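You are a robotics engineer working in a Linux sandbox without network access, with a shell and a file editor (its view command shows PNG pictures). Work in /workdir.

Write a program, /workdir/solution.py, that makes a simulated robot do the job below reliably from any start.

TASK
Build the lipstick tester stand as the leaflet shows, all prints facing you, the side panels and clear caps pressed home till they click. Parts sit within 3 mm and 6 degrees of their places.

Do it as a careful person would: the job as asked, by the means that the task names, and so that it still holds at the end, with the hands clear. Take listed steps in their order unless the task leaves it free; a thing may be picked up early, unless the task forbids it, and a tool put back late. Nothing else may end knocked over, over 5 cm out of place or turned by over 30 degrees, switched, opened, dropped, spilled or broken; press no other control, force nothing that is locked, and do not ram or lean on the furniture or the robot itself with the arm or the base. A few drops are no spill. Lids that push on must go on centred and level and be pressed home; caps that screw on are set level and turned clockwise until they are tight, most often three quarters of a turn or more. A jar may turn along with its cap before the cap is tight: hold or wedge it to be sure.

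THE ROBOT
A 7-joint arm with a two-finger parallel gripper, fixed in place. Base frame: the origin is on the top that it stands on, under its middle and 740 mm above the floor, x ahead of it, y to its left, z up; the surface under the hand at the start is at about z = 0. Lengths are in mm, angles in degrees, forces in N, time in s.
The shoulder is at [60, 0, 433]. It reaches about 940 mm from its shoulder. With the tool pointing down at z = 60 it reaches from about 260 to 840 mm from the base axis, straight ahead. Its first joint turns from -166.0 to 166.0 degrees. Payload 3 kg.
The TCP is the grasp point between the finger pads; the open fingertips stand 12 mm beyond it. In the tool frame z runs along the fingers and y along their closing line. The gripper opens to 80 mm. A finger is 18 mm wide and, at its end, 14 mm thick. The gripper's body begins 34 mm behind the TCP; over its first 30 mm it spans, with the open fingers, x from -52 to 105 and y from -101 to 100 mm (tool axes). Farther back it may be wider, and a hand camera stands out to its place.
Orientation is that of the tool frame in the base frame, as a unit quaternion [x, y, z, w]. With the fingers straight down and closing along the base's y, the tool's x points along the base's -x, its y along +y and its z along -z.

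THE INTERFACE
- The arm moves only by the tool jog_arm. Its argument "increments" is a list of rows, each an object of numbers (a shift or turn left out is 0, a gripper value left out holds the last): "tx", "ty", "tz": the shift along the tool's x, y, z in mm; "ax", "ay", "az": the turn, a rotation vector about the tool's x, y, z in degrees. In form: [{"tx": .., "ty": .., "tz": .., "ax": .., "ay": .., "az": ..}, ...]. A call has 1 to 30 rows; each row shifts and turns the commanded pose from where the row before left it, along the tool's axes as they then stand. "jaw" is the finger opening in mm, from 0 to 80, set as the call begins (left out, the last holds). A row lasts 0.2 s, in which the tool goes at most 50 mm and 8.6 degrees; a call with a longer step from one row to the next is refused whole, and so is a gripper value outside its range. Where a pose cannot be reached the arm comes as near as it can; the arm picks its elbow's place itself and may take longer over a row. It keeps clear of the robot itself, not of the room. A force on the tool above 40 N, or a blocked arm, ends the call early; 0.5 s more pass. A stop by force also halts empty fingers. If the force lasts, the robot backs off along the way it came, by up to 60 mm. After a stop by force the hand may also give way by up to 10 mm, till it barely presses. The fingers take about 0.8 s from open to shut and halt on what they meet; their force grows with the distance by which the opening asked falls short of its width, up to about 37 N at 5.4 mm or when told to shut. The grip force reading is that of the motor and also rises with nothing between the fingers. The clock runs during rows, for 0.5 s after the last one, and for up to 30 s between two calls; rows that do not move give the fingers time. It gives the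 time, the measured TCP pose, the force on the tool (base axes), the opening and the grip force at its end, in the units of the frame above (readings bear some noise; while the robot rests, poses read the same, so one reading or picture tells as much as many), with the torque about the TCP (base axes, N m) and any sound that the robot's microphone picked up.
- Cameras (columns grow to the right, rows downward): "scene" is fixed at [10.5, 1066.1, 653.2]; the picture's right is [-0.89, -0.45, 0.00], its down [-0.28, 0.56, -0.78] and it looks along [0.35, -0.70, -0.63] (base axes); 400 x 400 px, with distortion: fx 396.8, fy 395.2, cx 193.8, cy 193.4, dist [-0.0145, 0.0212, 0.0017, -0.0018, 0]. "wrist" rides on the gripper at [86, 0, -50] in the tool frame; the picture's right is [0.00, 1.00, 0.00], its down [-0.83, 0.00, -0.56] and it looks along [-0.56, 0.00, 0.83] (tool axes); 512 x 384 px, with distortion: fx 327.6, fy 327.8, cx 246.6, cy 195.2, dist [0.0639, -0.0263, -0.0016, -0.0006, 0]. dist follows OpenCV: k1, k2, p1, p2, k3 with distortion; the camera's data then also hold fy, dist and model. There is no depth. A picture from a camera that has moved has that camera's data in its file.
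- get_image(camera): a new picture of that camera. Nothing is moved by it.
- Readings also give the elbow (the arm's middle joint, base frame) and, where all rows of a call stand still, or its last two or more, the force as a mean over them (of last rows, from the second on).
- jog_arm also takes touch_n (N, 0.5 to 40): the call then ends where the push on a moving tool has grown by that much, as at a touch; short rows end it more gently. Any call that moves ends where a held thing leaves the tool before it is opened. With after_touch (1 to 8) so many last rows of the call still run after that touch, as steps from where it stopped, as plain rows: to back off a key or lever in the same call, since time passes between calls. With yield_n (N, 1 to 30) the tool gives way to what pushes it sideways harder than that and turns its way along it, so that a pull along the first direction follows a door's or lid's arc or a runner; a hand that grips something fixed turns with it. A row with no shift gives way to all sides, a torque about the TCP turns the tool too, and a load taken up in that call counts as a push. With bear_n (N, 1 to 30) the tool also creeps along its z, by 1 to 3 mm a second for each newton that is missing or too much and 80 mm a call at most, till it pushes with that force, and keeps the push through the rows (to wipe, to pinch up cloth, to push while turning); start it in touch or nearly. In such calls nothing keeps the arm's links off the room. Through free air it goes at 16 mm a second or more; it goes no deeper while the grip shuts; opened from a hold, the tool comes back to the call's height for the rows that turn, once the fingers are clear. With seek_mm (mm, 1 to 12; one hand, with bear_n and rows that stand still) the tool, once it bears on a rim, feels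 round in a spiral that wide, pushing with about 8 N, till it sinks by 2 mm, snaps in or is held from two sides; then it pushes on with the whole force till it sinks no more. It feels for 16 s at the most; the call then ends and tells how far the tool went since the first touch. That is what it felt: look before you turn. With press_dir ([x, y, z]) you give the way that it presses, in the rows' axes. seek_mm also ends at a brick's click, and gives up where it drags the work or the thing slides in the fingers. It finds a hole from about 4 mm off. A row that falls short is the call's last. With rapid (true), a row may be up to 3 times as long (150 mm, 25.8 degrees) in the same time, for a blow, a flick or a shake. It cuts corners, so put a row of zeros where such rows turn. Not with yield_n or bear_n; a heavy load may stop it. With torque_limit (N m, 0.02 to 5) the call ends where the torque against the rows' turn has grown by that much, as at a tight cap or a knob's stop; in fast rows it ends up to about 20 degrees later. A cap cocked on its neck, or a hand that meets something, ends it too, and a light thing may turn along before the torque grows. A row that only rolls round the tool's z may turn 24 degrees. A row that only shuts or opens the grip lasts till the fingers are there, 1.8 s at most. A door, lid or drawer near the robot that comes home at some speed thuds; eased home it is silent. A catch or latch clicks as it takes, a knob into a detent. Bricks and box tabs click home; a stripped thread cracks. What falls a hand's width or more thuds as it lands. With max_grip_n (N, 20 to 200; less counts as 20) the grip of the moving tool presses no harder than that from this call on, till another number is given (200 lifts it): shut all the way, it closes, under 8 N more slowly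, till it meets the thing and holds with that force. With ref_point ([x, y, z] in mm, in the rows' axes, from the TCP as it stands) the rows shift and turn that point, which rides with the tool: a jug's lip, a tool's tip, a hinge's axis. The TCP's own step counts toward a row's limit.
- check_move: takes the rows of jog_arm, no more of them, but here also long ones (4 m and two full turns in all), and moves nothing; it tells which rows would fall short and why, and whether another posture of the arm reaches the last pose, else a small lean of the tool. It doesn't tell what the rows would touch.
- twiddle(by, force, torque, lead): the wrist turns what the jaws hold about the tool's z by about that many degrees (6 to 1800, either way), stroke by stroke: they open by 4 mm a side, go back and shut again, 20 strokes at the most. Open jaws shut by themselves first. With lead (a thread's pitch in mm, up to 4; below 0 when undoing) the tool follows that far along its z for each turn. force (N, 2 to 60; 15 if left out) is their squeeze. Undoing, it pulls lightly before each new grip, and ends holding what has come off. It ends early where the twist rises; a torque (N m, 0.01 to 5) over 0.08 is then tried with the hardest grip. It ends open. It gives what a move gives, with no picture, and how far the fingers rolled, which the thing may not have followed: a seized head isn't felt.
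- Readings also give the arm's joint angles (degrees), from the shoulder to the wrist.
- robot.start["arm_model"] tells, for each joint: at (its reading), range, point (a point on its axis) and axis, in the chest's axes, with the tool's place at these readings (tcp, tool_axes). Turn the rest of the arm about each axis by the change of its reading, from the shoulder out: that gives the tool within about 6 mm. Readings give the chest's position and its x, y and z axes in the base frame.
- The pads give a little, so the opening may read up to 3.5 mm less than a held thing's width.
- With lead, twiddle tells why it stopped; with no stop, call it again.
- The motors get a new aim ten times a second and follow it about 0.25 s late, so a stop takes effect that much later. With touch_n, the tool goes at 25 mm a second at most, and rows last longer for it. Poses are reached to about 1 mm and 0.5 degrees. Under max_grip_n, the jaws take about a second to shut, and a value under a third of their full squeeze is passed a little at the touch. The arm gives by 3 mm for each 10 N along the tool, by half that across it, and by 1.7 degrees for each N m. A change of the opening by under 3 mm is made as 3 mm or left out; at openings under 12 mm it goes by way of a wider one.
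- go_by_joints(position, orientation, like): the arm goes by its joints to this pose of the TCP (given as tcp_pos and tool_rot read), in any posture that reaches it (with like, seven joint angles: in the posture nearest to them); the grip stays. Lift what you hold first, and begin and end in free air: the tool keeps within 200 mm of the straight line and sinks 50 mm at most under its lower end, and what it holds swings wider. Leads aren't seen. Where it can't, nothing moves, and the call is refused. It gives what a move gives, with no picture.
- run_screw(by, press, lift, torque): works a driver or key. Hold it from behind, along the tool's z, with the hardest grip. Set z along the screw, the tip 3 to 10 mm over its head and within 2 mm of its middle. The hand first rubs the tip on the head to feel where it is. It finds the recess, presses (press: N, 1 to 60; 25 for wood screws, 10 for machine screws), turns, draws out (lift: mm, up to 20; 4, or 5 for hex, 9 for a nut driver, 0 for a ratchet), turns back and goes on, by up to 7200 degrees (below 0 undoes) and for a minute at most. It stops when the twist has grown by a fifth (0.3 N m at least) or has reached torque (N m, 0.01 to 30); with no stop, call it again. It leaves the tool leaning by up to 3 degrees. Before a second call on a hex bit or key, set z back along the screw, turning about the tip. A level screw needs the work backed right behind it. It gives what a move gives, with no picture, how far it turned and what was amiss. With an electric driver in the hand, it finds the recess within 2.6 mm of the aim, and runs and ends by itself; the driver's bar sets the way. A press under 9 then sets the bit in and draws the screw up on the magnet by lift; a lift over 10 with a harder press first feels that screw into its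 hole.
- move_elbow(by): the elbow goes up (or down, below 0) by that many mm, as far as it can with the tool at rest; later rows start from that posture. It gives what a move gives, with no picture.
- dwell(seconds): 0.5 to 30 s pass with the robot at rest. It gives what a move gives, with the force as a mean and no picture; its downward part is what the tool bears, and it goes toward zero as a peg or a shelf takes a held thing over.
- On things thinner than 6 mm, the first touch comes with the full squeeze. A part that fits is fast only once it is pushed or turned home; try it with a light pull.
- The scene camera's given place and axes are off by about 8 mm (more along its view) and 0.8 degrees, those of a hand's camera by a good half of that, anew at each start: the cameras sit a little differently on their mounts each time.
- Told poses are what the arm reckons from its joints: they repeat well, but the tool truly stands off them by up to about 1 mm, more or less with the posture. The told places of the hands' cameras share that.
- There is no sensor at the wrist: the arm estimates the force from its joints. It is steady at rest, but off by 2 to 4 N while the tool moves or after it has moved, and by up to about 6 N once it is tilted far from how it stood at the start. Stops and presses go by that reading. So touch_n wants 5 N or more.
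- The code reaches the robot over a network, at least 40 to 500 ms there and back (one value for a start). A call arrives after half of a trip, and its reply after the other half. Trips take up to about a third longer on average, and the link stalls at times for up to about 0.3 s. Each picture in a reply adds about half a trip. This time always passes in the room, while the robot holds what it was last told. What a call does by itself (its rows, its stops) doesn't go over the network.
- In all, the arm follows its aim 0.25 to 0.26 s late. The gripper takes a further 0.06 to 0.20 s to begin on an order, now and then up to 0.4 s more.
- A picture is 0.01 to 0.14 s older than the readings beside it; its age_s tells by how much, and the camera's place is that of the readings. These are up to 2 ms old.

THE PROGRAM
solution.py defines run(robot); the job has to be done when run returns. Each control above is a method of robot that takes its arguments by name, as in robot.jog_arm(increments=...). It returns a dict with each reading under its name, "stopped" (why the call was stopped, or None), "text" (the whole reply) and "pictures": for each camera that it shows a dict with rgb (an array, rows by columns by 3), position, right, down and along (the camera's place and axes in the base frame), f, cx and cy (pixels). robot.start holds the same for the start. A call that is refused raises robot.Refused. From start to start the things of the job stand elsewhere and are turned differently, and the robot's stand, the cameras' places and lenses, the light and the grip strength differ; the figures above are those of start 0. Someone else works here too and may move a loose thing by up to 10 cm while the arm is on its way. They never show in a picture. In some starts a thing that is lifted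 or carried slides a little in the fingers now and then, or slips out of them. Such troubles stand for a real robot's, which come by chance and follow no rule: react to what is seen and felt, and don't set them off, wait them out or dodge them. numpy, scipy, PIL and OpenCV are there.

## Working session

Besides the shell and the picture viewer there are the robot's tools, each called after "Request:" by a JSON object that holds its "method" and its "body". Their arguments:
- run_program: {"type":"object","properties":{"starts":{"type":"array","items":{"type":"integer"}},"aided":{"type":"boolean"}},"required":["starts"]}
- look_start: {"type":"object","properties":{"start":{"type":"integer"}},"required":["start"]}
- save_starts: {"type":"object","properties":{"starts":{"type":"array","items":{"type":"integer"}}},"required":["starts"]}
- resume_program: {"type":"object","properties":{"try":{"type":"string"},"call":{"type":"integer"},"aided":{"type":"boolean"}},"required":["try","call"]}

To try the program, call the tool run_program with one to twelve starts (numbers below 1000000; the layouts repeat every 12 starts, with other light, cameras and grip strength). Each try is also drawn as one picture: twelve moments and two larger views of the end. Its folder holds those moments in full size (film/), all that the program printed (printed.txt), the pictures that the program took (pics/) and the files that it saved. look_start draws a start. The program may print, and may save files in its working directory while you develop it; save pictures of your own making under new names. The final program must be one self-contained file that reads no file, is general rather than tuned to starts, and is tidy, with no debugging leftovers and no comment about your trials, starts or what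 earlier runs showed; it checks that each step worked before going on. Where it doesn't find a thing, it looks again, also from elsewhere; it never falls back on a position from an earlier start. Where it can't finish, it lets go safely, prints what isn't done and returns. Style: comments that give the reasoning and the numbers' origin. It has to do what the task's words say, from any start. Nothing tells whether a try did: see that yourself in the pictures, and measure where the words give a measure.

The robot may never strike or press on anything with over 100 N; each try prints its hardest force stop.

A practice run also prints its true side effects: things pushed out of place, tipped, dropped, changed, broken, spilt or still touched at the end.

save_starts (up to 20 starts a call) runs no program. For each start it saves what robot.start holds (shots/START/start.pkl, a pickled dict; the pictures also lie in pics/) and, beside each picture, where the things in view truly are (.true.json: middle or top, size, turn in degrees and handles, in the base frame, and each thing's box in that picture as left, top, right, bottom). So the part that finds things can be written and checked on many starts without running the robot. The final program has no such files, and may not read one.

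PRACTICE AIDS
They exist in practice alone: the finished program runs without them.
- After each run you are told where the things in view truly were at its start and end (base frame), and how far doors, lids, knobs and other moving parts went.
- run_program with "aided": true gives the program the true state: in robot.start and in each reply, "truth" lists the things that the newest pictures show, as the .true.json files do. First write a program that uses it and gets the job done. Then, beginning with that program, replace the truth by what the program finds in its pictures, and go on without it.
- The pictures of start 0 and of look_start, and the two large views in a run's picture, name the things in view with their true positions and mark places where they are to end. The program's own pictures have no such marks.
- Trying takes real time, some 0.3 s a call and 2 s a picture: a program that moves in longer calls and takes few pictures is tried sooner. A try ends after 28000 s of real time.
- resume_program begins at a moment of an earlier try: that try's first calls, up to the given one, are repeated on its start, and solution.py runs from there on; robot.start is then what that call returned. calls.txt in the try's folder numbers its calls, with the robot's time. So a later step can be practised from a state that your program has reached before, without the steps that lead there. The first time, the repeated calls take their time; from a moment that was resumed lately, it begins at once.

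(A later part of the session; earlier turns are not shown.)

```bash
cd /workdir && ls && cat src/a_shapes.py
```

```text
__pycache__
build.sh
cal0.npy
cal0.py
core.py
dev.py
ex.py
geo.py
kin.py
lg.py
lib0.py
m1.py
pics
runs
shots
show.py
solution.py
src
start0
t1.py
t2.py
tab.py
v
"""Build the lipstick tester stand as its leaflet shows.

The hand camera is first calibrated on the plinth. Every part is then found by
its colours, measured by fitting its outline, picked with a grasp that also
suits its place, measured again in the fingers, felt into its seat and checked.
A part that was moved or dropped is simply looked for again.

Units are mm, degrees and N. A pose is a 4 x 4 matrix in the base frame. Each
part's own frame has its origin under its middle, z up and its print facing -y.
"""
import heapq
from collections import namedtuple

import cv2
import numpy as np
from scipy.ndimage import gaussian_filter1d
from scipy.optimize import least_squares
from scipy.spatial.transform import Rotation


# ------------------------------------------------------------------ geometry

def shift(x=0.0, y=0.0, z=0.0):
    T = np.eye(4)
    T[:3, 3] = x, y, z
    return T


def turn(axis, degrees):
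    return rigid(Rotation.from_euler(axis, degrees, degrees=True).as_matrix())


def rigid(R, p=(0, 0, 0)):
    T = shift(*p)
    T[:3, :3] = R
    return T


def twist(v):
    """The pose for a shift v[:3] and a rotation vector v[3:]."""
    return rigid(cv2.Rodrigues(np.radians(v[3:6]))[0], v[:3])


def untwist(T):
    return np.r_[T[:3, 3], Rotation.from_matrix(T[:3, :3]).as_rotvec(degrees=True)]


def inv(T):
    return np.linalg.inv(T)


def apply(T, points):
    """Points moved by one pose, or by each of a stack of poses."""
    moved = np.asarray(points) @ np.swapaxes(T[..., :3, :3], -1, -2)
    return moved + (T[:3, 3] if T.ndim == 2 else T[:, None, :3, 3])


def norm(v):
    return np.sqrt(np.sum(np.square(v), axis=-1))


def unit(v):
    return v / np.maximum(norm(v), 1e-9)[..., None]


def heading(v):
    return np.degrees(np.arctan2(v[1], v[0]))


def angle(a, b):
    return np.degrees(np.arccos(np.clip(unit(a) @ unit(b), -1, 1)))


def raised(T, height):
    return shift(z=height) @ T


def hand_down(yaw, lean=0.0):
    """Tool axes, fingers down, the camera looking towards `yaw`. A positive
    lean swings the fingertips that way too, and so lowers the camera."""
    return turn('z', yaw) @ turn('y', 180 - lean)


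# -------------------------------------------------------------------- shapes

class Solid(namedtuple('Solid', 'round centre half colour')):
    """A box, or a cylinder along z."""

    def distance(self, points):
        d = np.abs(points - self.centre.astype(points.dtype))
        x, y, z = (d[..., i] for i in range(3))
        z = z - self.half[2]
        if self.round:
            x = y = np.hypot(x, y) - self.half[0]
            outside = np.hypot(np.maximum(x, 0), np.maximum(z, 0))
        else:
            x, y = x - self.half[0], y - self.half[1]
            outside = np.sqrt(sum(np.maximum(c, 0) ** 2 for c in (x, y, z)))
        return outside + np.minimum(np.maximum(np.maximum(x, y), z), 0)

    def skin(self, step):
        """Points about `step` apart on the surface, edges included."""
        x, y, z = (np.linspace(-1, 1, int(np.ceil(2 * h / step)) + 1) for h in self.half)
        if self.round:
            a = np.linspace(0, 2 * np.pi, max(8, int(6.3 * self.half[0] / step)), endpoint=False)
            grid = np.array([(np.cos(t), np.sin(t), h) for t in a for h in z] + [(0, 0, -1), (0, 0, 1)])
        else:
            grid = np.stack(np.meshgrid(x, y, z), -1).reshape(-1, 3)
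            grid = grid[np.abs(grid).max(1) == 1]
        return self.centre + grid * self.half

    def span(self, eye, rays):
        """Where the lines eye + t * ray enter and leave; enter > leave for a miss."""
        eye = eye - self.centre
        safe = np.where(np.abs(rays) < 1e-9, 1e-9, rays)
        a, b = (-self.half - eye) / safe, (self.half - eye) / safe
        enter, leave = np.minimum(a, b), np.maximum(a, b)
        if not self.round:
            return enter.max(-1), leave.min(-1)
        flat = np.sum(safe[..., :2] ** 2, -1)
        middle = -(safe[..., :2] @ eye[:2]) / flat
        square = middle ** 2 - (eye[:2] @ eye[:2] - self.half[0] ** 2) / flat
        reach = np.where(square > 0, np.sqrt(np.abs(square)), -1e9)
        return np.maximum(enter[..., 2], middle - reach), np.minimum(leave[..., 2], middle + reach)


def box(x, y, z, colour=None):
    """Each of x, y and z is a range, or a width about zero."""
    spans = np.array([s if np.ndim(s) else (-s / 2, s / 2) for s in (x, y, z)], float)
    return Solid(False, spans.mean(1), np.diff(spans)[:, 0] / 2, colour)


def rod(diameter, z, colour=None):
    return box(diameter, diameter, z, colour)._replace(round=True)


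# The kit, measured on rectified close-ups from the calibrated hand camera.
SHADES = ('violet', 'cocoa', 'sand', 'ruby', 'coral', 'peony')
SHAPES = {
    'plinth': [box(286.6, 143.6, (0, 20), 'black')],
    'panel': [box(6, 100, (0, 26), 'maroon'), box(6, (0, 50), (0, 62), 'maroon'),
              box(6, (-36, -20), (0, 48), 'maroon'), box(6, (20, 36), (0, 84), 'maroon')],
    'white': [box(216, 34, (0, 18), 'white')],
    'grey': [box(216, 34, (0, 18), 'grey')],
    'cap': [rod(21, (0, 44), 'clear')],
    'pot': [rod(40, (0, 44), 'teal'), rod(41, (44, 54.5), 'white')],
    'card': [box(170, 3, (0, 200), 'card')],
    'tray': [box(197, 147, (0, 18), 'wood')],
    'rack': [box(188, (-68, 130), (0, 26), 'wood')],
    'leaflet': [box(423, (0, 4), (0, 303), 'white')],
    'easel': [box(423, (70, 230), (0, 130))],
    'mount': [box((-190, 146), (-131, 213), (60, 100)), rod(270, (0, 60))],
    'column': [rod(165, (100, 500))],
    'pole': [rod(80, (100, 1200))],
}
SHAPES.update({shade: [rod(21, (0, 36), shade), rod(16, (36, 56), 'gold'), rod(12, (56, 72), shade)]
               for shade in SHADES})


class Thing:
    def __init__(self, kind, pose, margin=0.0):
        self.kind, self.pose = kind, pose
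        self.solids = SHAPES[kind]
        self.margin = margin  # how much more room it needs, being less well known
        self.fixed = False  # true once it is a part of the stand
        self.round = self.solids[0].round
        self.height = max(s.centre[2] + s.half[2] for s in self.solids)

    def skin(self, step=10):
        return np.vstack([s.skin(step) for s in self.solids])

    def middle(self):
        return apply(self.pose, [0, 0, self.height / 2])

    def upright(self):
        return self.pose[2, 2] > 0.9

    def distance(self, points):
        local = apply(inv(self.pose).astype(points.dtype), points)
        return np.min([s.distance(local) for s in self.solids], axis=0) - self.margin


# The hand in the tool frame, from the given figures and pictures of its sides:
# palm, body, the block opposite the camera, the camera and its stalk.
HAND = np.vstack([
    box(38, 196, (-40, -34)).skin(9), box(46, 206, (-60, -44)).skin(14),
    box(60, 206, (-115, -75)).skin(25), box((-54, -30), 34, (-82, -45)).skin(9),
    apply(shift(94, 0, -66) @ turn('y', -34), box(26, 30, 26).skin(9)),
    apply(shift(55, 0, -85) @ turn('y', -25), box(60, 10, 10).skin(10)),
    box(88, (-92, 60), (-165, -115)).skin(28)])
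FINGER = np.vstack([box(18, (0, 14), (-8, 12)).skin(5), box(20, (6, 22), (-18, -14)).skin(7),
                    box(21, (12, 27), (-34, -23)).skin(7)])


def fingers(opening):
    one = FINGER + [0, opening / 2, 0]
    return np.vstack([one, one * [1, -1, 1]])


def room_around(points, things, enough=30.0):
    """For each of a stack of point sets, its least distance to the things."""
    points = points.astype(np.float32)
    room = np.full(len(points), enough)
    for thing in things:
        corners = apply(thing.pose, thing.skin(1e3))
        pad = enough + thing.margin + 0.1 * thing.solids[0].half[0] * thing.round
        low, high = corners.min(0) - pad, corners.max(0) + pad
        near = points[..., 2] < high[2]
        for i in range(2):
            near &= (points[..., i] > low[i]) & (points[..., i] < high[i])
        if near.any():
            np.minimum.at(room, np.nonzero(near)[0], thing.distance(points[near]))
    return room
```

```bash
cd /workdir && cat src/b_arm.py
```

```text
# ---------------------------------------------------------------- kinematics

class Kinematics:
    """The arm as robot.start describes it. Joint angles are in degrees, and
    every method takes a stack of them, to weigh many candidates at once."""

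    def __init__(self, start):
        model = start['arm_model']
        chest = shift(*start['chest position'])
        self.at = np.array(model['at'])
        self.low, self.high = np.array(model['range']).T
        self.points = apply(chest, model['point'])
        self.axes = unit(np.array(model['axis']))
        tool_axes = Rotation.from_matrix(np.array(model['tool_axes']).T).as_matrix()
        self.tool = chest @ rigid(tool_axes, model['tcp'])
        self.shoulder = self.points[0]

    def forward(self, q):
        """The tool's poses, and a point and the direction of each joint's axis."""
        R, t = np.tile(np.eye(3), (len(q), 1, 1)), np.zeros((len(q), 3))
        points, axes = [], []
        for point, axis, change in zip(self.points, self.axes, np.radians(q - self.at).T):
            points.append(R @ point + t)
            axes.append(R @ axis)
            K, change = np.cross(np.eye(3), axis), change[:, None, None]
            R = R @ (np.eye(3) + np.sin(change) * K + (1 - np.cos(change)) * (K @ K))
            t = points[-1] - R @ point
        T = np.tile(np.eye(4), (len(q), 1, 1))
        T[:, :3, :3], T[:, :3, 3] = R, t
        return T @ self.tool, np.stack(points, 1), np.stack(axes, 1)

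    def solve(self, goals, q, rounds=30):
        """Damped least squares from the postures q. The spare freedom keeps
        the elbow up and the joints off their limits. Gives q and if it fits."""
        q = np.array(np.broadcast_to(q, (len(goals), 7)))
        for k in range(rounds + 1):
            T, points, axes = self.forward(q)
            spin = Rotation.from_matrix(goals[:, :3, :3] @ T[:, :3, :3].transpose(0, 2, 1))
            miss = np.hstack([(goals - T)[:, :3, 3] / 300, spin.as_rotvec()])
            if k == rounds:
                return q, norm(miss) < 0.002
            J = np.concatenate([np.cross(axes, T[:, None, :3, 3] - points) / 300, axes], 2)
            pull = np.maximum(self.low + 15 - q, 0) - np.maximum(q - self.high + 15, 0)
            weight = (pull != 0) * 1.0
            pull[:, 2], weight[:, 2] = -q[:, 2], 0.1
            weight *= 0.03 * 0.7 ** k if k < rounds - 5 else 0
            damping = 1e-5 + 0.1 * np.sum(miss ** 2, 1)
            normal = J @ J.transpose(0, 2, 1) + (weight + damping[:, None])[:, None] * np.eye(7)
            want = J @ miss[..., None] + (weight * np.radians(pull))[..., None]
            step = np.degrees(np.linalg.solve(normal, want)[..., 0])
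            step *= np.minimum(1, 30 / (np.abs(step).max(1) + 1e-9))[:, None]
            q = np.clip(q + step, self.low + 0.5, self.high - 0.5)

    def postures(self, goals):
        """The easiest posture for each goal and its strain, infinite if there
        is none. Wrist bent either way and straight are tried in turn."""
        best, strain = np.zeros((len(goals), 7)), np.full(len(goals), np.inf)
        wrists = goals[:, :3, 3] - 207 * goals[:, :3, 2] - self.shoulder
        within = norm(wrists) < 808  # the links from the shoulder to there add up to this
        for swing, bend in ((0, 0), (-25, 70), (25, -70), (0, 140), (0, -140)):
            todo = np.nonzero((strain > 3) & within)[0]
            if not len(todo):
                break
            q = np.tile([0.0, 25, swing, 115, bend, 40, 0], (len(todo), 1))
            q[:, 0] = heading(wrists[todo].T) - swing
            rest = inv(self.forward(q)[0]) @ goals[todo]
            roll = np.degrees(np.arctan2(rest[:, 1, 0] - rest[:, 0, 1], rest[:, 0, 0] + rest[:, 1, 1]))
            lowest = (self.low[6] + self.high[6]) / 2 - 180
            q[:, 6] = (roll - lowest) % 360 + lowest
            q, fits = self.solve(goals[todo], q)
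            new = np.where(fits, self.strain(q), np.inf)
            better = new < strain[todo]
            best[todo[better]], strain[todo[better]] = q[better], new[better]
        return best, strain

    def strain(self, q):
        """Grows near a joint's limit, with a swung elbow and with a straight one."""
        spare = np.minimum(q - self.low, self.high - q)
        spare[:, 3] = np.minimum(spare[:, 3], 0.6 * np.abs(q[:, 3] - 27))
        return np.sum(np.maximum(1 - spare / 15, 0) ** 2, 1) * 8 + np.abs(q[:, 2]) / 25 + (q[:, 4] / 100) ** 2


# -------------------------------------------------------------------- motion

class Trouble(Exception):
    """A step did not work out; the caller looks again and tries anew."""


class Arm:
    """Moves the tool, keeping clear of `things`."""

    def __init__(self, robot):
        self.robot = robot
        self.kin = Kinematics(robot.start)
        self.things = [Thing('mount', shift(), 4), Thing('pole', shift(-150, 180)),
                       Thing('column', shift(*self.kin.shoulder[:2]), 10)]
        self.held = self.hold = None  # the thing in the fingers, and its pose in the tool frame
        self.random = np.random.default_rng(0)
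        self.take(robot.start)
        self.aim = self.pose

    def take(self, reply):
        self.reply = reply
        self.pose = rigid(Rotation.from_quat(reply['tool_rot']).as_matrix(), reply['tcp_pos'])
        self.q = np.array(reply['joint angles'])
        self.width = reply['width']
        self.force = np.array(reply['ft_force'])
        return reply

    def obstacles(self, but=()):
        return [t for t in self.things if t is not self.held and t not in but]

    def hand_room(self, poses, opening, but=(), enough=30.0):
        """Room around the hand. The fingertips may come right down to the table."""
        body, tips = apply(poses, HAND), apply(poses, fingers(opening))
        room = room_around(np.hstack([body, tips]), self.obstacles(but), enough)
        room = np.minimum(room, 2 * body[..., 2].min(1))
        return np.where(tips[..., 2].min(1) < 0, -1, room)

    def link_room(self, q):
        """Room around the wrist and forearm (some 65 mm in radius), and
        between the hand and the upper arm."""
        T, joints, _ = self.kin.forward(q)
        elbow, wrist, flange = joints[:, 3], joints[:, 5], joints[:, 6]
        beside = flange - 107 * T[:, :3, 2]
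        links = np.stack([elbow + (wrist - elbow) * s for s in np.linspace(0, 1, 8)]
                         + [beside, beside - 40 * T[:, :3, 2]], 1)
        outer = [t for t in self.obstacles() if t.kind != 'column']
        room = np.minimum(room_around(links, outer, 100.0), links[..., 2].min(1)) - 68
        upper = np.stack([joints[:, 1] + (elbow - joints[:, 1]) * s for s in (0.2, 0.5, 0.8)], 1)
        gaps = norm(apply(T, HAND[::12])[:, :, None] - upper[:, None])
        return np.minimum(room, gaps.min((1, 2)) - 85)

    def path_room(self, q):
        """Room at each posture of a free move, for the load too."""
        poses = self.kin.forward(q)[0]
        points = [HAND[::2], fingers(self.width)[::2]]
        if self.held:
            points.append(apply(self.hold, self.held.skin(12)))
        points = apply(poses, np.vstack(points))
        room = np.minimum(room_around(points, self.obstacles()), points[..., 2].min(1))
        return np.minimum(room, self.link_room(q))

    def jog(self, goals, step=30.0, still=0, **options):
        """Go through the poses in straight lines, then stand for `still` rows."""
        rows, here = [], self.aim
        for goal in np.reshape(goals, (-1, 4, 4)):
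            way = untwist(inv(here) @ goal)
            count = int(np.ceil(max(norm(way[:3]) / step, norm(way[3:]) / 7, 1e-6)))
            stops = [twist(way * k / count) for k in range(count + 1)]
            rows += [untwist(inv(a) @ b) for a, b in zip(stops, stops[1:])]
            here = goal
        rows += [np.zeros(6)] * still
        rows = [dict(zip(('tx', 'ty', 'tz', 'ax', 'ay', 'az'), map(float, row))) for row in rows]
        for first in range(0, len(rows), 30):
            if self.take(self.robot.jog_arm(increments=rows[first:first + 30], **options))['stopped']:
                break
        feeling = self.reply['stopped'] or 'bear_n' in options or 'yield_n' in options
        self.aim = self.pose if feeling or not self.is_at(here, 2.5) else here
        return self.reply

    def is_at(self, goal, within):
        miss = untwist(inv(self.pose) @ goal)
        return norm(miss[:3]) < within and norm(miss[3:]) < within

    def line(self, goal, step=30.0, **options):
        """Go straight to a pose. After a press the robot's own aim lies deeper
        than the tool, by an untold amount, which a second try makes up."""
        for _ in range(2):
            if self.jog(goal, step, **options)['stopped']:
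                break
            if self.is_at(goal, 2.5):
                return
        raise Trouble(f"a move fell short ({self.reply['stopped']})")

    def jaws(self, opening, still=1, **options):
        return self.jog(self.aim, still=still, jaw=float(opening), **options)

    def swing(self, q):
        """Go to the posture q by the joints."""
        goal = self.kin.forward(q[None])[0][0]
        try:
            self.take(self.robot.go_by_joints(
                position=goal[:3, 3].tolist(), like=q.tolist(),
                orientation=Rotation.from_matrix(goal[:3, :3]).as_quat().tolist()))
        except self.robot.Refused as refusal:
            raise Trouble(f'a move was refused ({refusal})') from None
        self.aim = self.pose
        if not self.is_at(goal, 6):
            raise Trouble(f"a move fell short ({self.reply['stopped']})")

    def column(self, pose, q):
        """Heights straight above a pose that the arm can rise to, with their postures."""
        heights = np.array([0, 20, 45, 75, 110, 150, 200, 260.0])
        above, fits = self.kin.solve(np.array([raised(pose, h) for h in heights]), q, 14)
        above[0], fits[0] = q, True
        room = self.path_room(above)
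        fits[1:] &= (room[1:] >= min(room[0], 10) - 3) & (np.abs(np.diff(above, axis=0)).max(1) < 35)
        good = np.logical_and.accumulate(fits) & (room > 10)
        return heights[good], above[good]

    def is_free(self, a, b, room_a, room_b):
        """If the joints can go straight from a to b, with 20 mm of room except
        near tighter ends, and within what go_by_joints allows the tool."""
        q = np.linspace(a, b, int(np.abs(b - a).max() / 2.5) + 5)
        tcp = self.kin.forward(q)[0][:, :3, 3]
        if (tcp[:, 2].min() < min(tcp[0, 2], tcp[-1, 2]) - 35
                or norm(tcp - np.linspace(tcp[0], tcp[-1], len(q))).max() > 150):
            return False
        need = np.minimum(20, np.minimum(room_a - 2 + 0.2 * norm(tcp - tcp[0]),
                                         room_b - 2 + 0.2 * norm(tcp - tcp[-1])))
        return all((self.path_room(q[k::4]) >= need[k::4]).all() for k in (2, 0, 1, 3))

    def detours(self, q, other):
        """Random roomy postures: some a little above q, some on the way from
        it to a high posture in which the tool is over all on the table."""
        pose = self.kin.forward(q[None])[0][0]
        steps = self.random.normal([0, 0, 90, 0, 0, 0], [70, 70, 50, 8, 8, 8], (30, 6))
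        close, fits = self.kin.solve(np.array([shift(*s[:3]) @ pose @ twist(s * [0, 0, 0, 1, 1, 1])
                                               for s in steps]), q, 14)
        between = q + (other - q) * self.random.uniform(-0.1, 0.5, (15, 1))
        high = np.array([[b[0] + b[2], -10, 0, 130, 0, 60, b[6] + b[4]] for b in between])
        far = between + (high - between) * self.random.uniform(0.2, 1, (15, 1))
        vias = np.clip(np.vstack([close[fits], far]), self.kin.low + 3, self.kin.high - 3)
        return vias[self.path_room(vias) > 22]

    def route(self, goal, q_goal):
        """A free way: straight up, across by the joints, and straight down.
        Low ways come first, so that a load has least far to fall. It is the
        shortest path through a few postures, each leg tested only when needed."""
        lifts, first = self.column(self.pose, self.q)
        drops, last = self.column(goal, q_goal)
        nodes = np.vstack([first, last, self.detours(self.q, q_goal), self.detours(q_goal, self.q)])
        room, z = self.path_room(nodes), self.kin.forward(nodes)[0][:, 2, 3]
        queue, done = [(lift, i, (i,)) for i, lift in enumerate(lifts)], set()
        for _ in range(6000):
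            if not queue:
                break
            cost, i, path = heapq.heappop(queue)
            if i < 0:
                return lifts[path[0]], nodes[list(path[1:])]
            j = path[max(len(path) - 2, 0)]
            if i in done or (j != i and not self.is_free(nodes[j], nodes[i], room[j], room[i])):
                continue
            done.add(i)
            if 0 <= i - len(first) < len(last):
                heapq.heappush(queue, (cost + drops[i - len(first)], -1, path))
            for k in set(range(len(first), len(nodes))) - done:
                leg = 150 + np.abs(nodes[k] - nodes[i]).max() + 0.3 * (z[i] + z[k])
                heapq.heappush(queue, (cost + leg, k, path + (k,)))
        raise Trouble('there is no free way')

    def travel(self, goal, q_goal=None):
        """Go to a pose in free air."""
        if q_goal is None:
            q, strain = self.kin.postures(goal[None])
            if not np.isfinite(strain[0]):
                raise Trouble('a pose is out of reach')
            q_goal = q[0]
        near = np.abs(q_goal - self.q).max() < 25
        if near:
            room = self.path_room(np.linspace(self.q, q_goal, 8))
            near = room.min() > min(room[0], room[-1], 14) - 1
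        if not near:
            lift, stops = self.route(goal, q_goal)
            if lift:
                self.line(raised(self.pose, lift))
            for q in stops:
                self.swing(q)
        self.line(goal)
```

```bash
cd /workdir && cat src/c_plan.py && cat t2.py && cat dev.py && cat ex.py && cat build.sh
```

```text
# ------------------------------------------------------------------ grasping

# pose: of the tool in the part's frame; width: of the part there; cost: 0 for the best hold.
Grasp = namedtuple('Grasp', 'pose width cost')
# Where the tool is to be, the arm's posture at the start of its last straight
# stretch, that start, and the finger opening that fits in there.
Stance = namedtuple('Stance', 'cost pose q start opening')
NO_STANCE = Stance(np.inf, None, None, None, None)


def tip_depth(lean):
    """How far the lowest corner of a leaning finger (18 mm wide) is under the TCP."""
    return 12.7 * abs(np.cos(np.radians(lean))) + 9 * abs(np.sin(np.radians(lean)))


def round_grasps(thing):
    """Side grasps; a lean of 0 is from the part's top. Those near 45 degrees
    suit a part both lying and standing, so they can turn it upright."""
    radius = thing.solids[0].half[0]
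    for lean in (0, 10, -10, 20, -20, 30, -30, 38, -38, 45, -45):
        if thing.kind in SHADES:  # by the sleeve, since the palm must clear the tip
            height, width = 37 + tip_depth(lean), 16
        else:
            height, width = thing.height - 14, 2 * radius
        yield Grasp(shift(z=height) @ hand_down(0, lean), width, (lean / 25) ** 2)
    for lean in (45, 50, 70, 90, -90, -110, -135):
        back = max(0, tip_depth(90 - lean) + 1 - radius) * np.sign(lean)  # tips off the table
        height = {'cap': 28, 'pot': 34}.get(thing.kind, 31) if abs(lean) < 60 else 22
        yield Grasp(shift(-back, 0, height) @ hand_down(0, lean), 2 * radius, 1 + (abs(lean) - 45) / 45)
    if thing.kind == 'cap':  # by its ends, to fetch it from beside something
        for lean in (0, 25, -25):
            yield Grasp(shift(radius - 1 - tip_depth(lean), 0, 22) @ turn('y', -90) @ hand_down(0, lean)
                        @ turn('y', -lean) @ turn('z', 90) @ turn('y', lean), 44, 3)


def flat_grasps(thing):
    """Grasps across the part's thickness, from above."""
    for side in (1, -1):
        for lean in (0, 10, -10, 20, -20, 30, -30):
            cost = (lean / 20) ** 2
            if thing.kind == 'panel':  # on the tall half, but near the middle
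                yield Grasp(shift(0, 9, 56 + abs(lean) / 7) @ hand_down(90 * side, lean), 6, cost)
            elif thing.kind == 'card':  # off the middle, so that the camera sees down one edge
                if lean <= 0:
                    yield Grasp(shift(-28 * side, 0, 182 - lean / 6) @ hand_down(90 - 90 * side, lean), 3, cost)
            elif abs(lean) <= 20:
                for along in (0, 27, -27):
                    yield Grasp(shift(along, 0, tip_depth(lean) + 1.5) @ hand_down(90 - 90 * side, lean),
                                34, cost + abs(along) / 12)


def grasps_for(thing):
    return list(round_grasps(thing) if thing.round else flat_grasps(thing))


def lying(point, yaw, thing):
    """The pose of a round part on its side, its top towards `yaw`."""
    return (shift(point[0], point[1], thing.solids[0].half[0]) @ turn('z', yaw) @ turn('y', 90)
            @ shift(z=-thing.height / 2))


class Planner:
    """Chooses grasps that have room and can be reached at both ends of a move."""

    def __init__(self, arm):
        self.arm = arm

    def stances(self, thing, poses, grasps, rise=None, but=()):
        """For each pose of the thing and each grasp, the best stance. To pick,
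        the tool comes along its axis; to set down, from `rise` mm above."""
        index, tools = [], []
        for i, pose in enumerate(poses):
            spins = [0] if not thing.round else range(0, 360, 15) if abs(pose[2, 2]) > 0.7 else [0, 180]
            spun = pose @ np.array([turn('z', spin) for spin in spins])
            for j, grasp in enumerate(grasps):
                steep = [T for T in spun @ grasp.pose if T[2, 2] < -0.6 and abs(T[2, 1]) < 0.3]
                tools += steep
                index += [(i, j)] * len(steep)
        best = [[NO_STANCE] * len(grasps) for _ in poses]
        if not tools:
            return best
        index, tools = np.array(index), np.array(tools)
        starts = shift(z=rise) @ tools if rise else tools @ shift(z=-55)
        widths = np.array([grasps[j].width for j in index[:, 1]])
        cost, opening = np.full(len(tools), np.inf), widths + 0.0
        for gap, penalty in ((12, 0), (6, 1.5)):  # the fingers open less where it is tight
            for width in set(widths):
                todo = np.nonzero((widths == width) & (cost > penalty))[0]
                room = np.full(len(todo), 12.0)
                for path in (tools, (tools + starts) / 2, starts, raised(tools, 25)):
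                    live = room > 1
                    if live.any():
                        room[live] = np.minimum(room[live], self.arm.hand_room(
                            path[todo[live]], max(width + gap, 14), (thing, *but), 12.0))
                new = np.where(room > 1, ((12 - room) / 3.5) ** 2 + penalty, np.inf)
                opening[todo[new < cost[todo]]] = max(width + gap, 14)
                cost[todo] = np.minimum(cost[todo], new)
        live = np.nonzero(np.isfinite(cost))[0]
        if len(live):
            kin = self.arm.kin
            q, strain = kin.postures(tools[live])
            q_start, fits = kin.solve(starts[live], q, 14)
            fits &= np.isfinite(strain) & (np.abs(q_start - q).max(1) < 40)
            fits &= np.minimum(self.arm.link_room(q), self.arm.link_room(q_start)) > 8
            total = cost[live] + (strain + kin.strain(q_start)) / 2
            for k in np.nonzero(fits)[0]:
                n = live[k]
                i, j = index[n]
                if total[k] < best[i][j].cost:
                    best[i][j] = Stance(total[k], tools[n], q_start[k], starts[n], opening[n])
        return best

    def spots(self, thing, stand):
        """Free places on the table in front of the stand, the roomiest first."""
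        grid = apply(stand, [(x, y, 12) for x in range(-140, 181, 40) for y in range(-300, -119, 30)])
        reach = norm(grid[:, :2] - self.arm.kin.shoulder[:2])
        grid = grid[(reach > 330) & (reach < 620)]
        room = room_around(grid[:, None], self.arm.obstacles([thing]), 120.0)
        chosen = []
        for k in np.argsort(-room):
            if room[k] > 22 + thing.height / 2 and all(norm(grid[k] - c) > 70 for c in chosen):
                chosen.append(grid[k])
        return chosen[:5]

    def plan(self, thing, seat, rise, stand, but=(), patient=True):
        """The grasp, the stance to pick in, and where to set the thing down:
        its seat, or a place on the table from where it is better to take."""
        grasps = grasps_for(thing)
        own = np.array([g.cost for g in grasps])
        picks = self.stances(thing, [thing.pose], grasps)[0]
        taking = own + [s.cost for s in picks]
        seating = np.array([s.cost for s in self.stances(thing, [seat], grasps, rise, but)[0]])
        j = np.argmin(taking + seating)
        cost, choice = taking[j] + seating[j], (grasps[j], picks[j], seat)
        if cost > (9 if patient else 25) and thing.round:
            spots = self.spots(thing, stand)
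            rests = [shift(*spot[:2]) for spot in spots]
            rests += [lying(spot, yaw, thing) for spot in spots for yaw in range(0, 360, 30)]
            if rests and np.isfinite(taking).any() and np.isfinite(seating).any():
                now, then = (np.nonzero(np.isfinite(c))[0] for c in (taking, seating))
                resting = self.stances(thing, rests, [grasps[k] for k in now], 30)
                again = self.stances(thing, rests, [grasps[k] for k in then])
                for rest, down, up in zip(rests, resting, again):
                    first = taking[now] + [s.cost for s in down]
                    second = own[then] + seating[then] + [s.cost for s in up]
                    total = 0.5 * first.min() + second.min() + 3
                    if total < cost:
                        j = now[first.argmin()]
                        cost, choice = total, (grasps[j], picks[j], rest)
        if not np.isfinite(cost):
            raise Trouble('no grasp has room')
        return choice
from core import *; from dev import *; import sys
np.set_printoptions(suppress=True,linewidth=200,precision=1)
class R: pass
def seats(P):
    S=[('panel',P@shift(-123.5,-11.5,8),35),('panel',P@shift(66.5,-11.5,8),35),('white',P@shift(-28.5,-39.5,34),45),('grey',P@shift(-28.5,16.5,70),45)]
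    H=[P@shift(x-28.5,y,z) for y,z in((16.5,76),(-39.5,40)) for x in(-54,0,54)]
    return S+[(k,h,35) for k,h in zip(SHADES,H)]+[('cap',raised(h,36),55) for h in H]+[('pot',P@shift(111.5,-26.5,12),30),('card',P@shift(-28.5,60,8),30)]
if __name__=='__main__':
  for n in map(int,sys.argv[1:]):
    r=R(); r.start=pickle.load(open(f'shots/{n}/start.pkl','rb')); r.Refused=Exception; arm=Arm(r); pl=Planner(arm)
    th=[Thing(kind_of(t),truth_pose(t)) for t in start_truth(n)]; arm.things+=th; P=[t for t in th if t.kind=='plinth'][0].pose
    arm.things+=[Thing('leaflet',P@shift(55,140)@turn('x',-25),5),Thing('easel',P@shift(55,140),5)]
    out=[];t0=time.time()
    for k,seat,rise in seats(P):
        c=[t for t in th if t.kind==k and not t.fixed]
        if not c: c=[Thing('cap',lying(apply(P,[0,-250,0]),n*50,Thing('cap',P)))]; arm.things+=c
        t=c[0]; s=k[:3]
        for it in range(3):
            try: g,p,to=pl.plan(t,seat,rise,P,patient=it==0)
            except Trouble as e: s+=' FAIL'; break
            d=pl.stances(t,[to],[g],rise)[0][0]
            s+=f' l{np.degrees(np.arctan2(-g.pose[2,0],-g.pose[2,2])):.0f}{"e" if g.width==44 else ""}({p.cost:.0f},{d.cost:.0f})'; t.pose=to
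            if to is seat: break
        t.pose=seat; t.fixed=True; out.append(s)
    print(n,round(time.time()-t0),'|'.join(out))
# development helpers: logging proxy and truth
import pickle,time,json
class Log:
    def __init__(s,robot,verbose=True):
        s._r=robot; s.start=robot.start; s.Refused=robot.Refused; s.n=0; s.verbose=verbose; s.last=robot.start; s.f=open('log.pkl','wb'); s.t0=time.time(); s.tag=''
        pickle.dump((0,'start',{},robot.start,''),s.f)
    def __getattr__(s,name):
        def call(**k):
            r=getattr(s._r,name)(**k); s.n+=1; pickle.dump((s.n,name,k,r,s.tag),s.f); s.f.flush()
            if 'tcp_pos' in r: s.last=r
            if r.get('truth'): s.truth=r['truth']
            return r
        return call
def readlog(d):
    out=[]
    with open(d+'/log.pkl','rb') as f:
        while True:
            try: out.append(pickle.load(f))
            except Exception: return out
KIND={'lipstick stand plinth':'plinth','white tier bar':'white','grey tier bar':'grey','header card':'card','applicator pot':'pot','stepped side panel':'panel','clear lipstick cap':'cap'}
def kind_of(t): return KIND.get(t['name'],t['name'].split()[0])
def truth_pose(t):
    from core import shift,turn
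    c=t['centre']
    if t['tilt']<20: return shift(c[0],c[1],t['foot_top_z'][0])@turn('z',t['yaw'])
    return shift(*c)@turn('z',t['yaw'])@turn('y',t['tilt'])@shift(z=-t['size'][2]/2)
def start_truth(n):
    T={}
    for c in('scene','wrist'):
        for t in json.load(open(f'/workdir/shots/{n%12}/pics/000_{c}.true.json'))['things']: T[(t['name'],tuple(t['centre']))]=t
    return list(T.values())
from core import *
from dev import *
np.set_printoptions(suppress=True,linewidth=200,precision=2)
P=shift(380.72,346.77,0)@turn('z',-89.9)
def setup(robot):
    global arm,rob
    rob=Log(robot); arm=Arm(rob)
    arm.things+=[Thing(kind_of(t),truth_pose(t)) for t in start_truth(0)]
    arm.things+=[Thing('leaflet',P@shift(60,140)@turn('x',-25),10),Thing('easel',P@shift(60,140),10),Thing('tray',shift(299,607.5)),Thing('rack',shift(276,56)@turn('z',-91))]
    return rob,arm
def get(kind,i=0): return [t for t in arm.things if t.kind==kind][i]
def say(tag,ref=None):
    r=arm.reply; extra=[l for l in r['text'].split('\n') if l.split(':')[0] not in('time','tcp_pos','tool_rot','ft_force','torque','width','finger_force','joint angles','elbow','chest position','chest axes',"joints allow a turn about the tool's z of")]
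    d=''
    if ref is not None: d=np.r_[P[:3,:3].T@(arm.pose-ref)[:3,3],P[:3,:3].T@untwist(arm.pose@inv(ref))[3:]]
    print(rob.n,tag,d,'F',r['ft_force'],'w',r['width'],r['finger_force'],extra)
def snap(tag,show=None):
    rob.tag=tag; r=rob.get_image(camera='wrist'); rob.tag=''
    if show: print('   ',[(t['centre'],t['yaw'],t['tilt']) for t in r['truth'] if kind_of(t)==show])
def pick(t,G,opening,spin=0,up=25):
    T=t.pose@turn('z',spin)@G
    arm.jaws(opening); arm.travel(raised(T,60)); snap('pre'); arm.line(T); arm.jaws(0,max_grip_n=200); say('grip',T)
    arm.held,arm.hold=t,inv(G); arm.line(raised(T,up)); say('lift',T)
    return T
cd /workdir; cat src/*.py > core.py
```

```bash
cd /workdir && ls v runs runs/007_start1 start0/pics && cat show.py geo.py cal0.py lg.py && cat shots/0/pics/000_scene.true.json | head -c 1800
```

```text
runs:
002_start1
003_start0
004_start0
005_start7
007_start1
007_start3
008_start0
009_start0
010_start0
011_start0

runs/007_start1:
calls.txt
film
film.png
log.pkl
pics
printed.txt
solution.py

start0/pics:
000_scene.json
000_scene.png
000_wrist.json
000_wrist.png

v:
a.png
b.png
c.png
d.png
l0.png
l1.png
l2.png
scenes0.png
scenes1.png
wrists.png
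import cv2,numpy as np,pickle,sys
def load(f):
    r=pickle.load(open(f,'rb'))[0]; return list(r['pictures'].values())[0]
def grid(ims,cols,out,s=1,gamma=1):
    ims=[cv2.resize(i,None,fx=s,fy=s,interpolation=cv2.INTER_CUBIC) for i in ims]
    h=max(i.shape[0] for i in ims);w=max(i.shape[1] for i in ims)
    ims=[cv2.copyMakeBorder(i,0,h-i.shape[0],0,w-i.shape[1],cv2.BORDER_CONSTANT) for i in ims]
    while len(ims)%cols: ims.append(ims[0]*0)
    g=np.vstack([np.hstack(ims[i:i+cols]) for i in range(0,len(ims),cols)])
    if gamma!=1: g=(255*(g/255.)**gamma).astype(np.uint8)
    cv2.imwrite(out,g)
if __name__=='__main__':
    d,out,cols,s=sys.argv[1:5]
    grid([np.ascontiguousarray(load(f'{d}/{n}.pkl')['rgb'][:,:,::-1]) for n in sys.argv[5:]],int(cols),out,float(s),0.75)
import numpy as np,cv2,pickle
from lib0 import *
def proj(pic,X):
    C=np.array([pic['right'],pic['down'],pic['along']]); x=(X-pic['position'])@C.T
    u,v=x[...,0]/x[...,2],x[...,1]/x[...,2]; k1,k2,p1,p2,_=pic['dist']; r=u*u+v*v; g=1+k1*r+k2*r*r
    return np.stack([pic['f']*(u*g+2*p1*u*v+p2*(r+2*u*u))+pic['cx'],pic['fy']*(v*g+p1*(r+2*v*v)+2*p2*u*v)+pic['cy']],-1)
def ortho(pic,o,a,b,ra,rb,s=4,grid=10):
    A,Bv=np.meshgrid(np.arange(ra[0],ra[1],1/s),np.arange(rb[0],rb[1],1/s))
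    uv=proj(pic,np.array(o)+A[...,None]*np.array(a)+Bv[...,None]*np.array(b)).astype(np.float32)
    im=cv2.remap(np.ascontiguousarray(pic['rgb'][:,:,::-1]),uv[...,0],uv[...,1],cv2.INTER_CUBIC)
    im=(255*(im/255.)**.7).astype(np.uint8); ov=im.copy()
    if grid:
        for x in np.arange(np.ceil(ra[0]/grid)*grid,ra[1],grid):
            cv2.line(ov,(int((x-ra[0])*s),0),(int((x-ra[0])*s),9999),(0,255,0) if x%50 else (0,0,255),1)
            if x%(2*grid)==0: cv2.putText(im,str(int(x)),(int((x-ra[0])*s)-8,12),0,.4,(255,0,0),1)
        for y in np.arange(np.ceil(rb[0]/grid)*grid,rb[1],grid):
            cv2.line(ov,(0,int((y-rb[0])*s)),(9999,int((y-rb[0])*s)),(0,255,0) if y%50 else (0,0,255),1)
            if y%(2*grid)==0: cv2.putText(im,str(int(y)),(0,int((y-rb[0])*s)+4),0,.4,(255,0,0),1)
        im=cv2.addWeighted(im,.75,ov,.25,0)
    return im
from geo import *; from show import load,grid
from scipy.optimize import least_squares
from scipy.ndimage import map_coordinates,gaussian_filter1d
np.set_printoptions(suppress=True,linewidth=200,precision=2)
def Rz(d): return Rot.from_euler('z',d,degrees=True).as_matrix()
def fix(pic,m):
    C=np.array([pic['right'],pic['down'],pic['along']]).T; C=Rot.from_matrix(C).as_matrix()
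    q=dict(pic); q['position']=pic['position']+C@m[:3]; C=C@Rot.from_rotvec(m[3:6],degrees=True).as_matrix()
    q['right'],q['down'],q['along']=C.T; return q
def boxsil(cam,h):
    out=[]
    for a in range(3):
        b,c=(a+1)%3,(a+2)%3
        for sb in(-1,1):
            for sc in(-1,1):
                if (cam[b]*sb>h[b])!=(cam[c]*sc>h[c]):
                    n=int(h[a]/3); P=np.zeros((n,3)); P[:,a]=np.linspace(-.95,.95,n); P[:,b]=sb;P[:,c]=sc
                    out.append((P,np.tile(np.eye(3)[a],(n,1))))
    return np.vstack([o[0] for o in out]),np.vstack([o[1] for o in out])
def calib(pics,x):
  for w in (12,6,3,2):
    obs=[]
    for p in pics:
        q=fix(p,x[:6]); R=Rz(x[9]); h=np.array([x[10],x[11],20])/2
        P,T=boxsil(R.T@(q['position']-x[6:9]),h); X=(P*h)@R.T+x[6:9]
        uv=proj(q,X); t=proj(q,X+T@R.T)-uv; n=t[:,::-1]*[1,-1]; n/=np.linalg.norm(n,axis=1)[:,None]
        n*=np.sign(((uv-proj(q,x[6:9]))*n).sum(1))[:,None]
        ok=(uv[:,0]>8)&(uv[:,0]<503)&(uv[:,1]>8)&(uv[:,1]<295)&(P[:,2]>0); P,uv,n=P[ok],uv[ok],n[ok]
        s=np.arange(-w-2,w+2.01,.25); S=uv[:,None]+s[:,None]*n[:,None]
        g=gaussian_filter1d(map_coordinates(p['rgb'][...,0].astype(float),[S[...,1],S[...,0]],order=1),3,axis=1,order=1)
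        i=g[:,4:-4].argmax(1)+4; k=np.arange(len(i)); d=s[i]+.25*.5*(g[k,i-1]-g[k,i+1])/(g[k,i-1]-2*g[k,i]+g[k,i+1]-1e-9)
        obs.append((P,uv+d[:,None]*n,n))
    def res(x,split=False):
        r=[((proj(fix(p,x[:6]),(P*np.array([x[10],x[11],20])/2)@Rz(x[9]).T+x[6:9])-uv)*n).sum(1) for p,(P,uv,n) in zip(pics,obs)]
        return r if split else np.concatenate(r+[[(x[8]-10)*5]])
    x=least_squares(res,x,loss='cauchy',f_scale=w/5).x
    print(x,[round(float(np.median(abs(r))),2) for r in res(x,1)])
  return x
if __name__=='__main__':
    pics=[load(f'runs/004_start0/a{i}.pkl') for i in (0,1,2,3,4,5,10,11,16)]
    x=calib(pics,np.array([0,0,0,0,0,0,381,347,10,-90,287,144.])); np.save('cal0.npy',x)
    R=Rz(x[9]); o=np.array([x[6],x[7],20]); F=lambda i:fix(load(f'runs/004_start0/a{i}.pkl'),x[:6])
    a=ortho(F(4),o,R[:,0],R[:,1],(-150,-70),(-80,80),6); b=ortho(F(5),o,R[:,0],R[:,1],(40,150),(-80,80),6)
    c=ortho(F(9),[198,327,18],Rz(-88)[:,1],Rz(-88)[:,0],(-25,25),(-115,45),6);d=ortho(F(12),[198,327,18],Rz(-88)[:,1],Rz(-88)[:,0],(-25,25),(-115,45),6)
    cv2.imwrite('v/c.png',np.hstack([a,b,c,d]))
    a=ortho(F(7),[277,96+3,0],Rz(-91)[:,1],[0,0,-1],(-60,60),(-110,0),6)
    b=ortho(F(15),[164,555,0],Rz(70)[:,1],[0,0,-1],(-20,20),(-110,0),6)
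    c=ortho(F(14),[164,555,0],Rz(72)[:,1],[0,0,-1],(-20,20),(-110,0),6)
    d=ortho(F(10),np.array([198,327,0])-Rz(-88)[:,1]*17,[0,0,-1],Rz(-88)[:,0],(-25,5),(-110,0),6)
    cv2.imwrite('v/d.png',np.hstack([a,b,c,d]))
import sys; from dev import *; import numpy as np
L=readlog(sys.argv[1])
for n,name,k,r,tag in L[int(sys.argv[2]):int(sys.argv[3])]:
    if name=='get_image': print(n,'img',tag); continue
    k=dict(k); inc=k.pop('increments',[]); s=np.sum([[row.get(a,0) for a in('tx','ty','tz','ax','ay','az')] for row in inc],0).round(1) if inc else ''
    k.pop('orientation',0)
    print(n,name,len(inc),s,{a:np.round(b,1).tolist() for a,b in k.items()},'->',r['tcp_pos'],r['ft_force'],r['width'],r['time'],r['stopped'],r['joint angles'] if len(sys.argv)>4 else '',{a:r[a] for a in r if a not in('stopped','text','time','tcp_pos','tool_rot','ft_force','torque','width','finger_force','joint angles','elbow','chest position','chest axes','pictures','truth',"joints allow a turn about the tool's z of",'mean force')})
{"time_s": 0.0, "things": [{"name": "lipstick stand plinth", "centre": [381.0, 347.0, 10.0], "size": [287.0, 144.0, 20.0], "yaw": -90.0, "tilt": 0, "foot_top_z": [0.0, 20.0], "box": [144, 148, 243, 230]}, {"name": "white tier bar", "centre": [198.0, 327.0, 9.0], "size": [216.0, 34.0, 18.0], "yaw": -88.0, "tilt": 0, "foot_top_z": [0.0, 18.0], "box": [244, 174, 284, 234]}, {"name": "ruby tester lipstick", "centre": [164.0, 555.0, 38.0], "size": [21.0, 21.0, 75.0], "yaw": 131.0, "tilt": 0, "foot_top_z": [0.0, 75.0], "box": [239, 248, 251, 276]}, {"name": "coral tester lipstick", "centre": [135.0, 652.0, 38.0], "size": [21.0, 21.0, 75.0], "yaw": 151.0, "tilt": 0, "foot_top_z": [0.0, 75.0], "box": [233, 289, 246, 319]}, {"name": "peony tester lipstick", "centre": [482.0, 523.0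, 38.0], "size": [21.0, 21.0, 75.0], "yaw": -24.0, "tilt": 0, "foot_top_z": [0.0, 75.0], "box": [121, 193, 132, 219]}, {"name": "grey tier bar", "centre": [255.0, 350.0, 9.0], "size": [216.0, 34.0, 18.0], "yaw": -90.0, "tilt": 0, "foot_top_z": [0.0, 18.0], "box": [216, 173, 263, 232]}, {"name": "violet tester lipstick", "centre": [76.0, 707.0, 38.0], "size": [21.0, 21.0, 75.0], "yaw": 88.0, "tilt": 0, "foot_top_z": [0.0, 75.0], "box": [252, 327, 267, 357]}, {"name": "cocoa tester lipstick", "centre": [434.0, 535.0, 38.0], "size": [21.0, 21.0, 75.0], "yaw": 35.0, "tilt": 0, "foot_top_z": [0.0, 75.0], "box": [135, 203, 145, 229]}, {"name": "sand tester lipstick", "centre": [280.0, 711.0, 38.0], "size": [21.0, 21.0, 75.0], "yaw": -133.0, "tilt": 0, "foot_top_z": [0.0, 75.0], "box": [151, 283, 163, 312]}, {"name": "header card", "centre": [383.0, 53.0, 104.0], "size": [170.0, 3.0, 200.0], "yaw": -91.0, "tilt": 1, "foot_top_z": [4.0, 204.0], "box": [228, 64, 254, 142]}, {"name": "applicator pot", "centre": [
```

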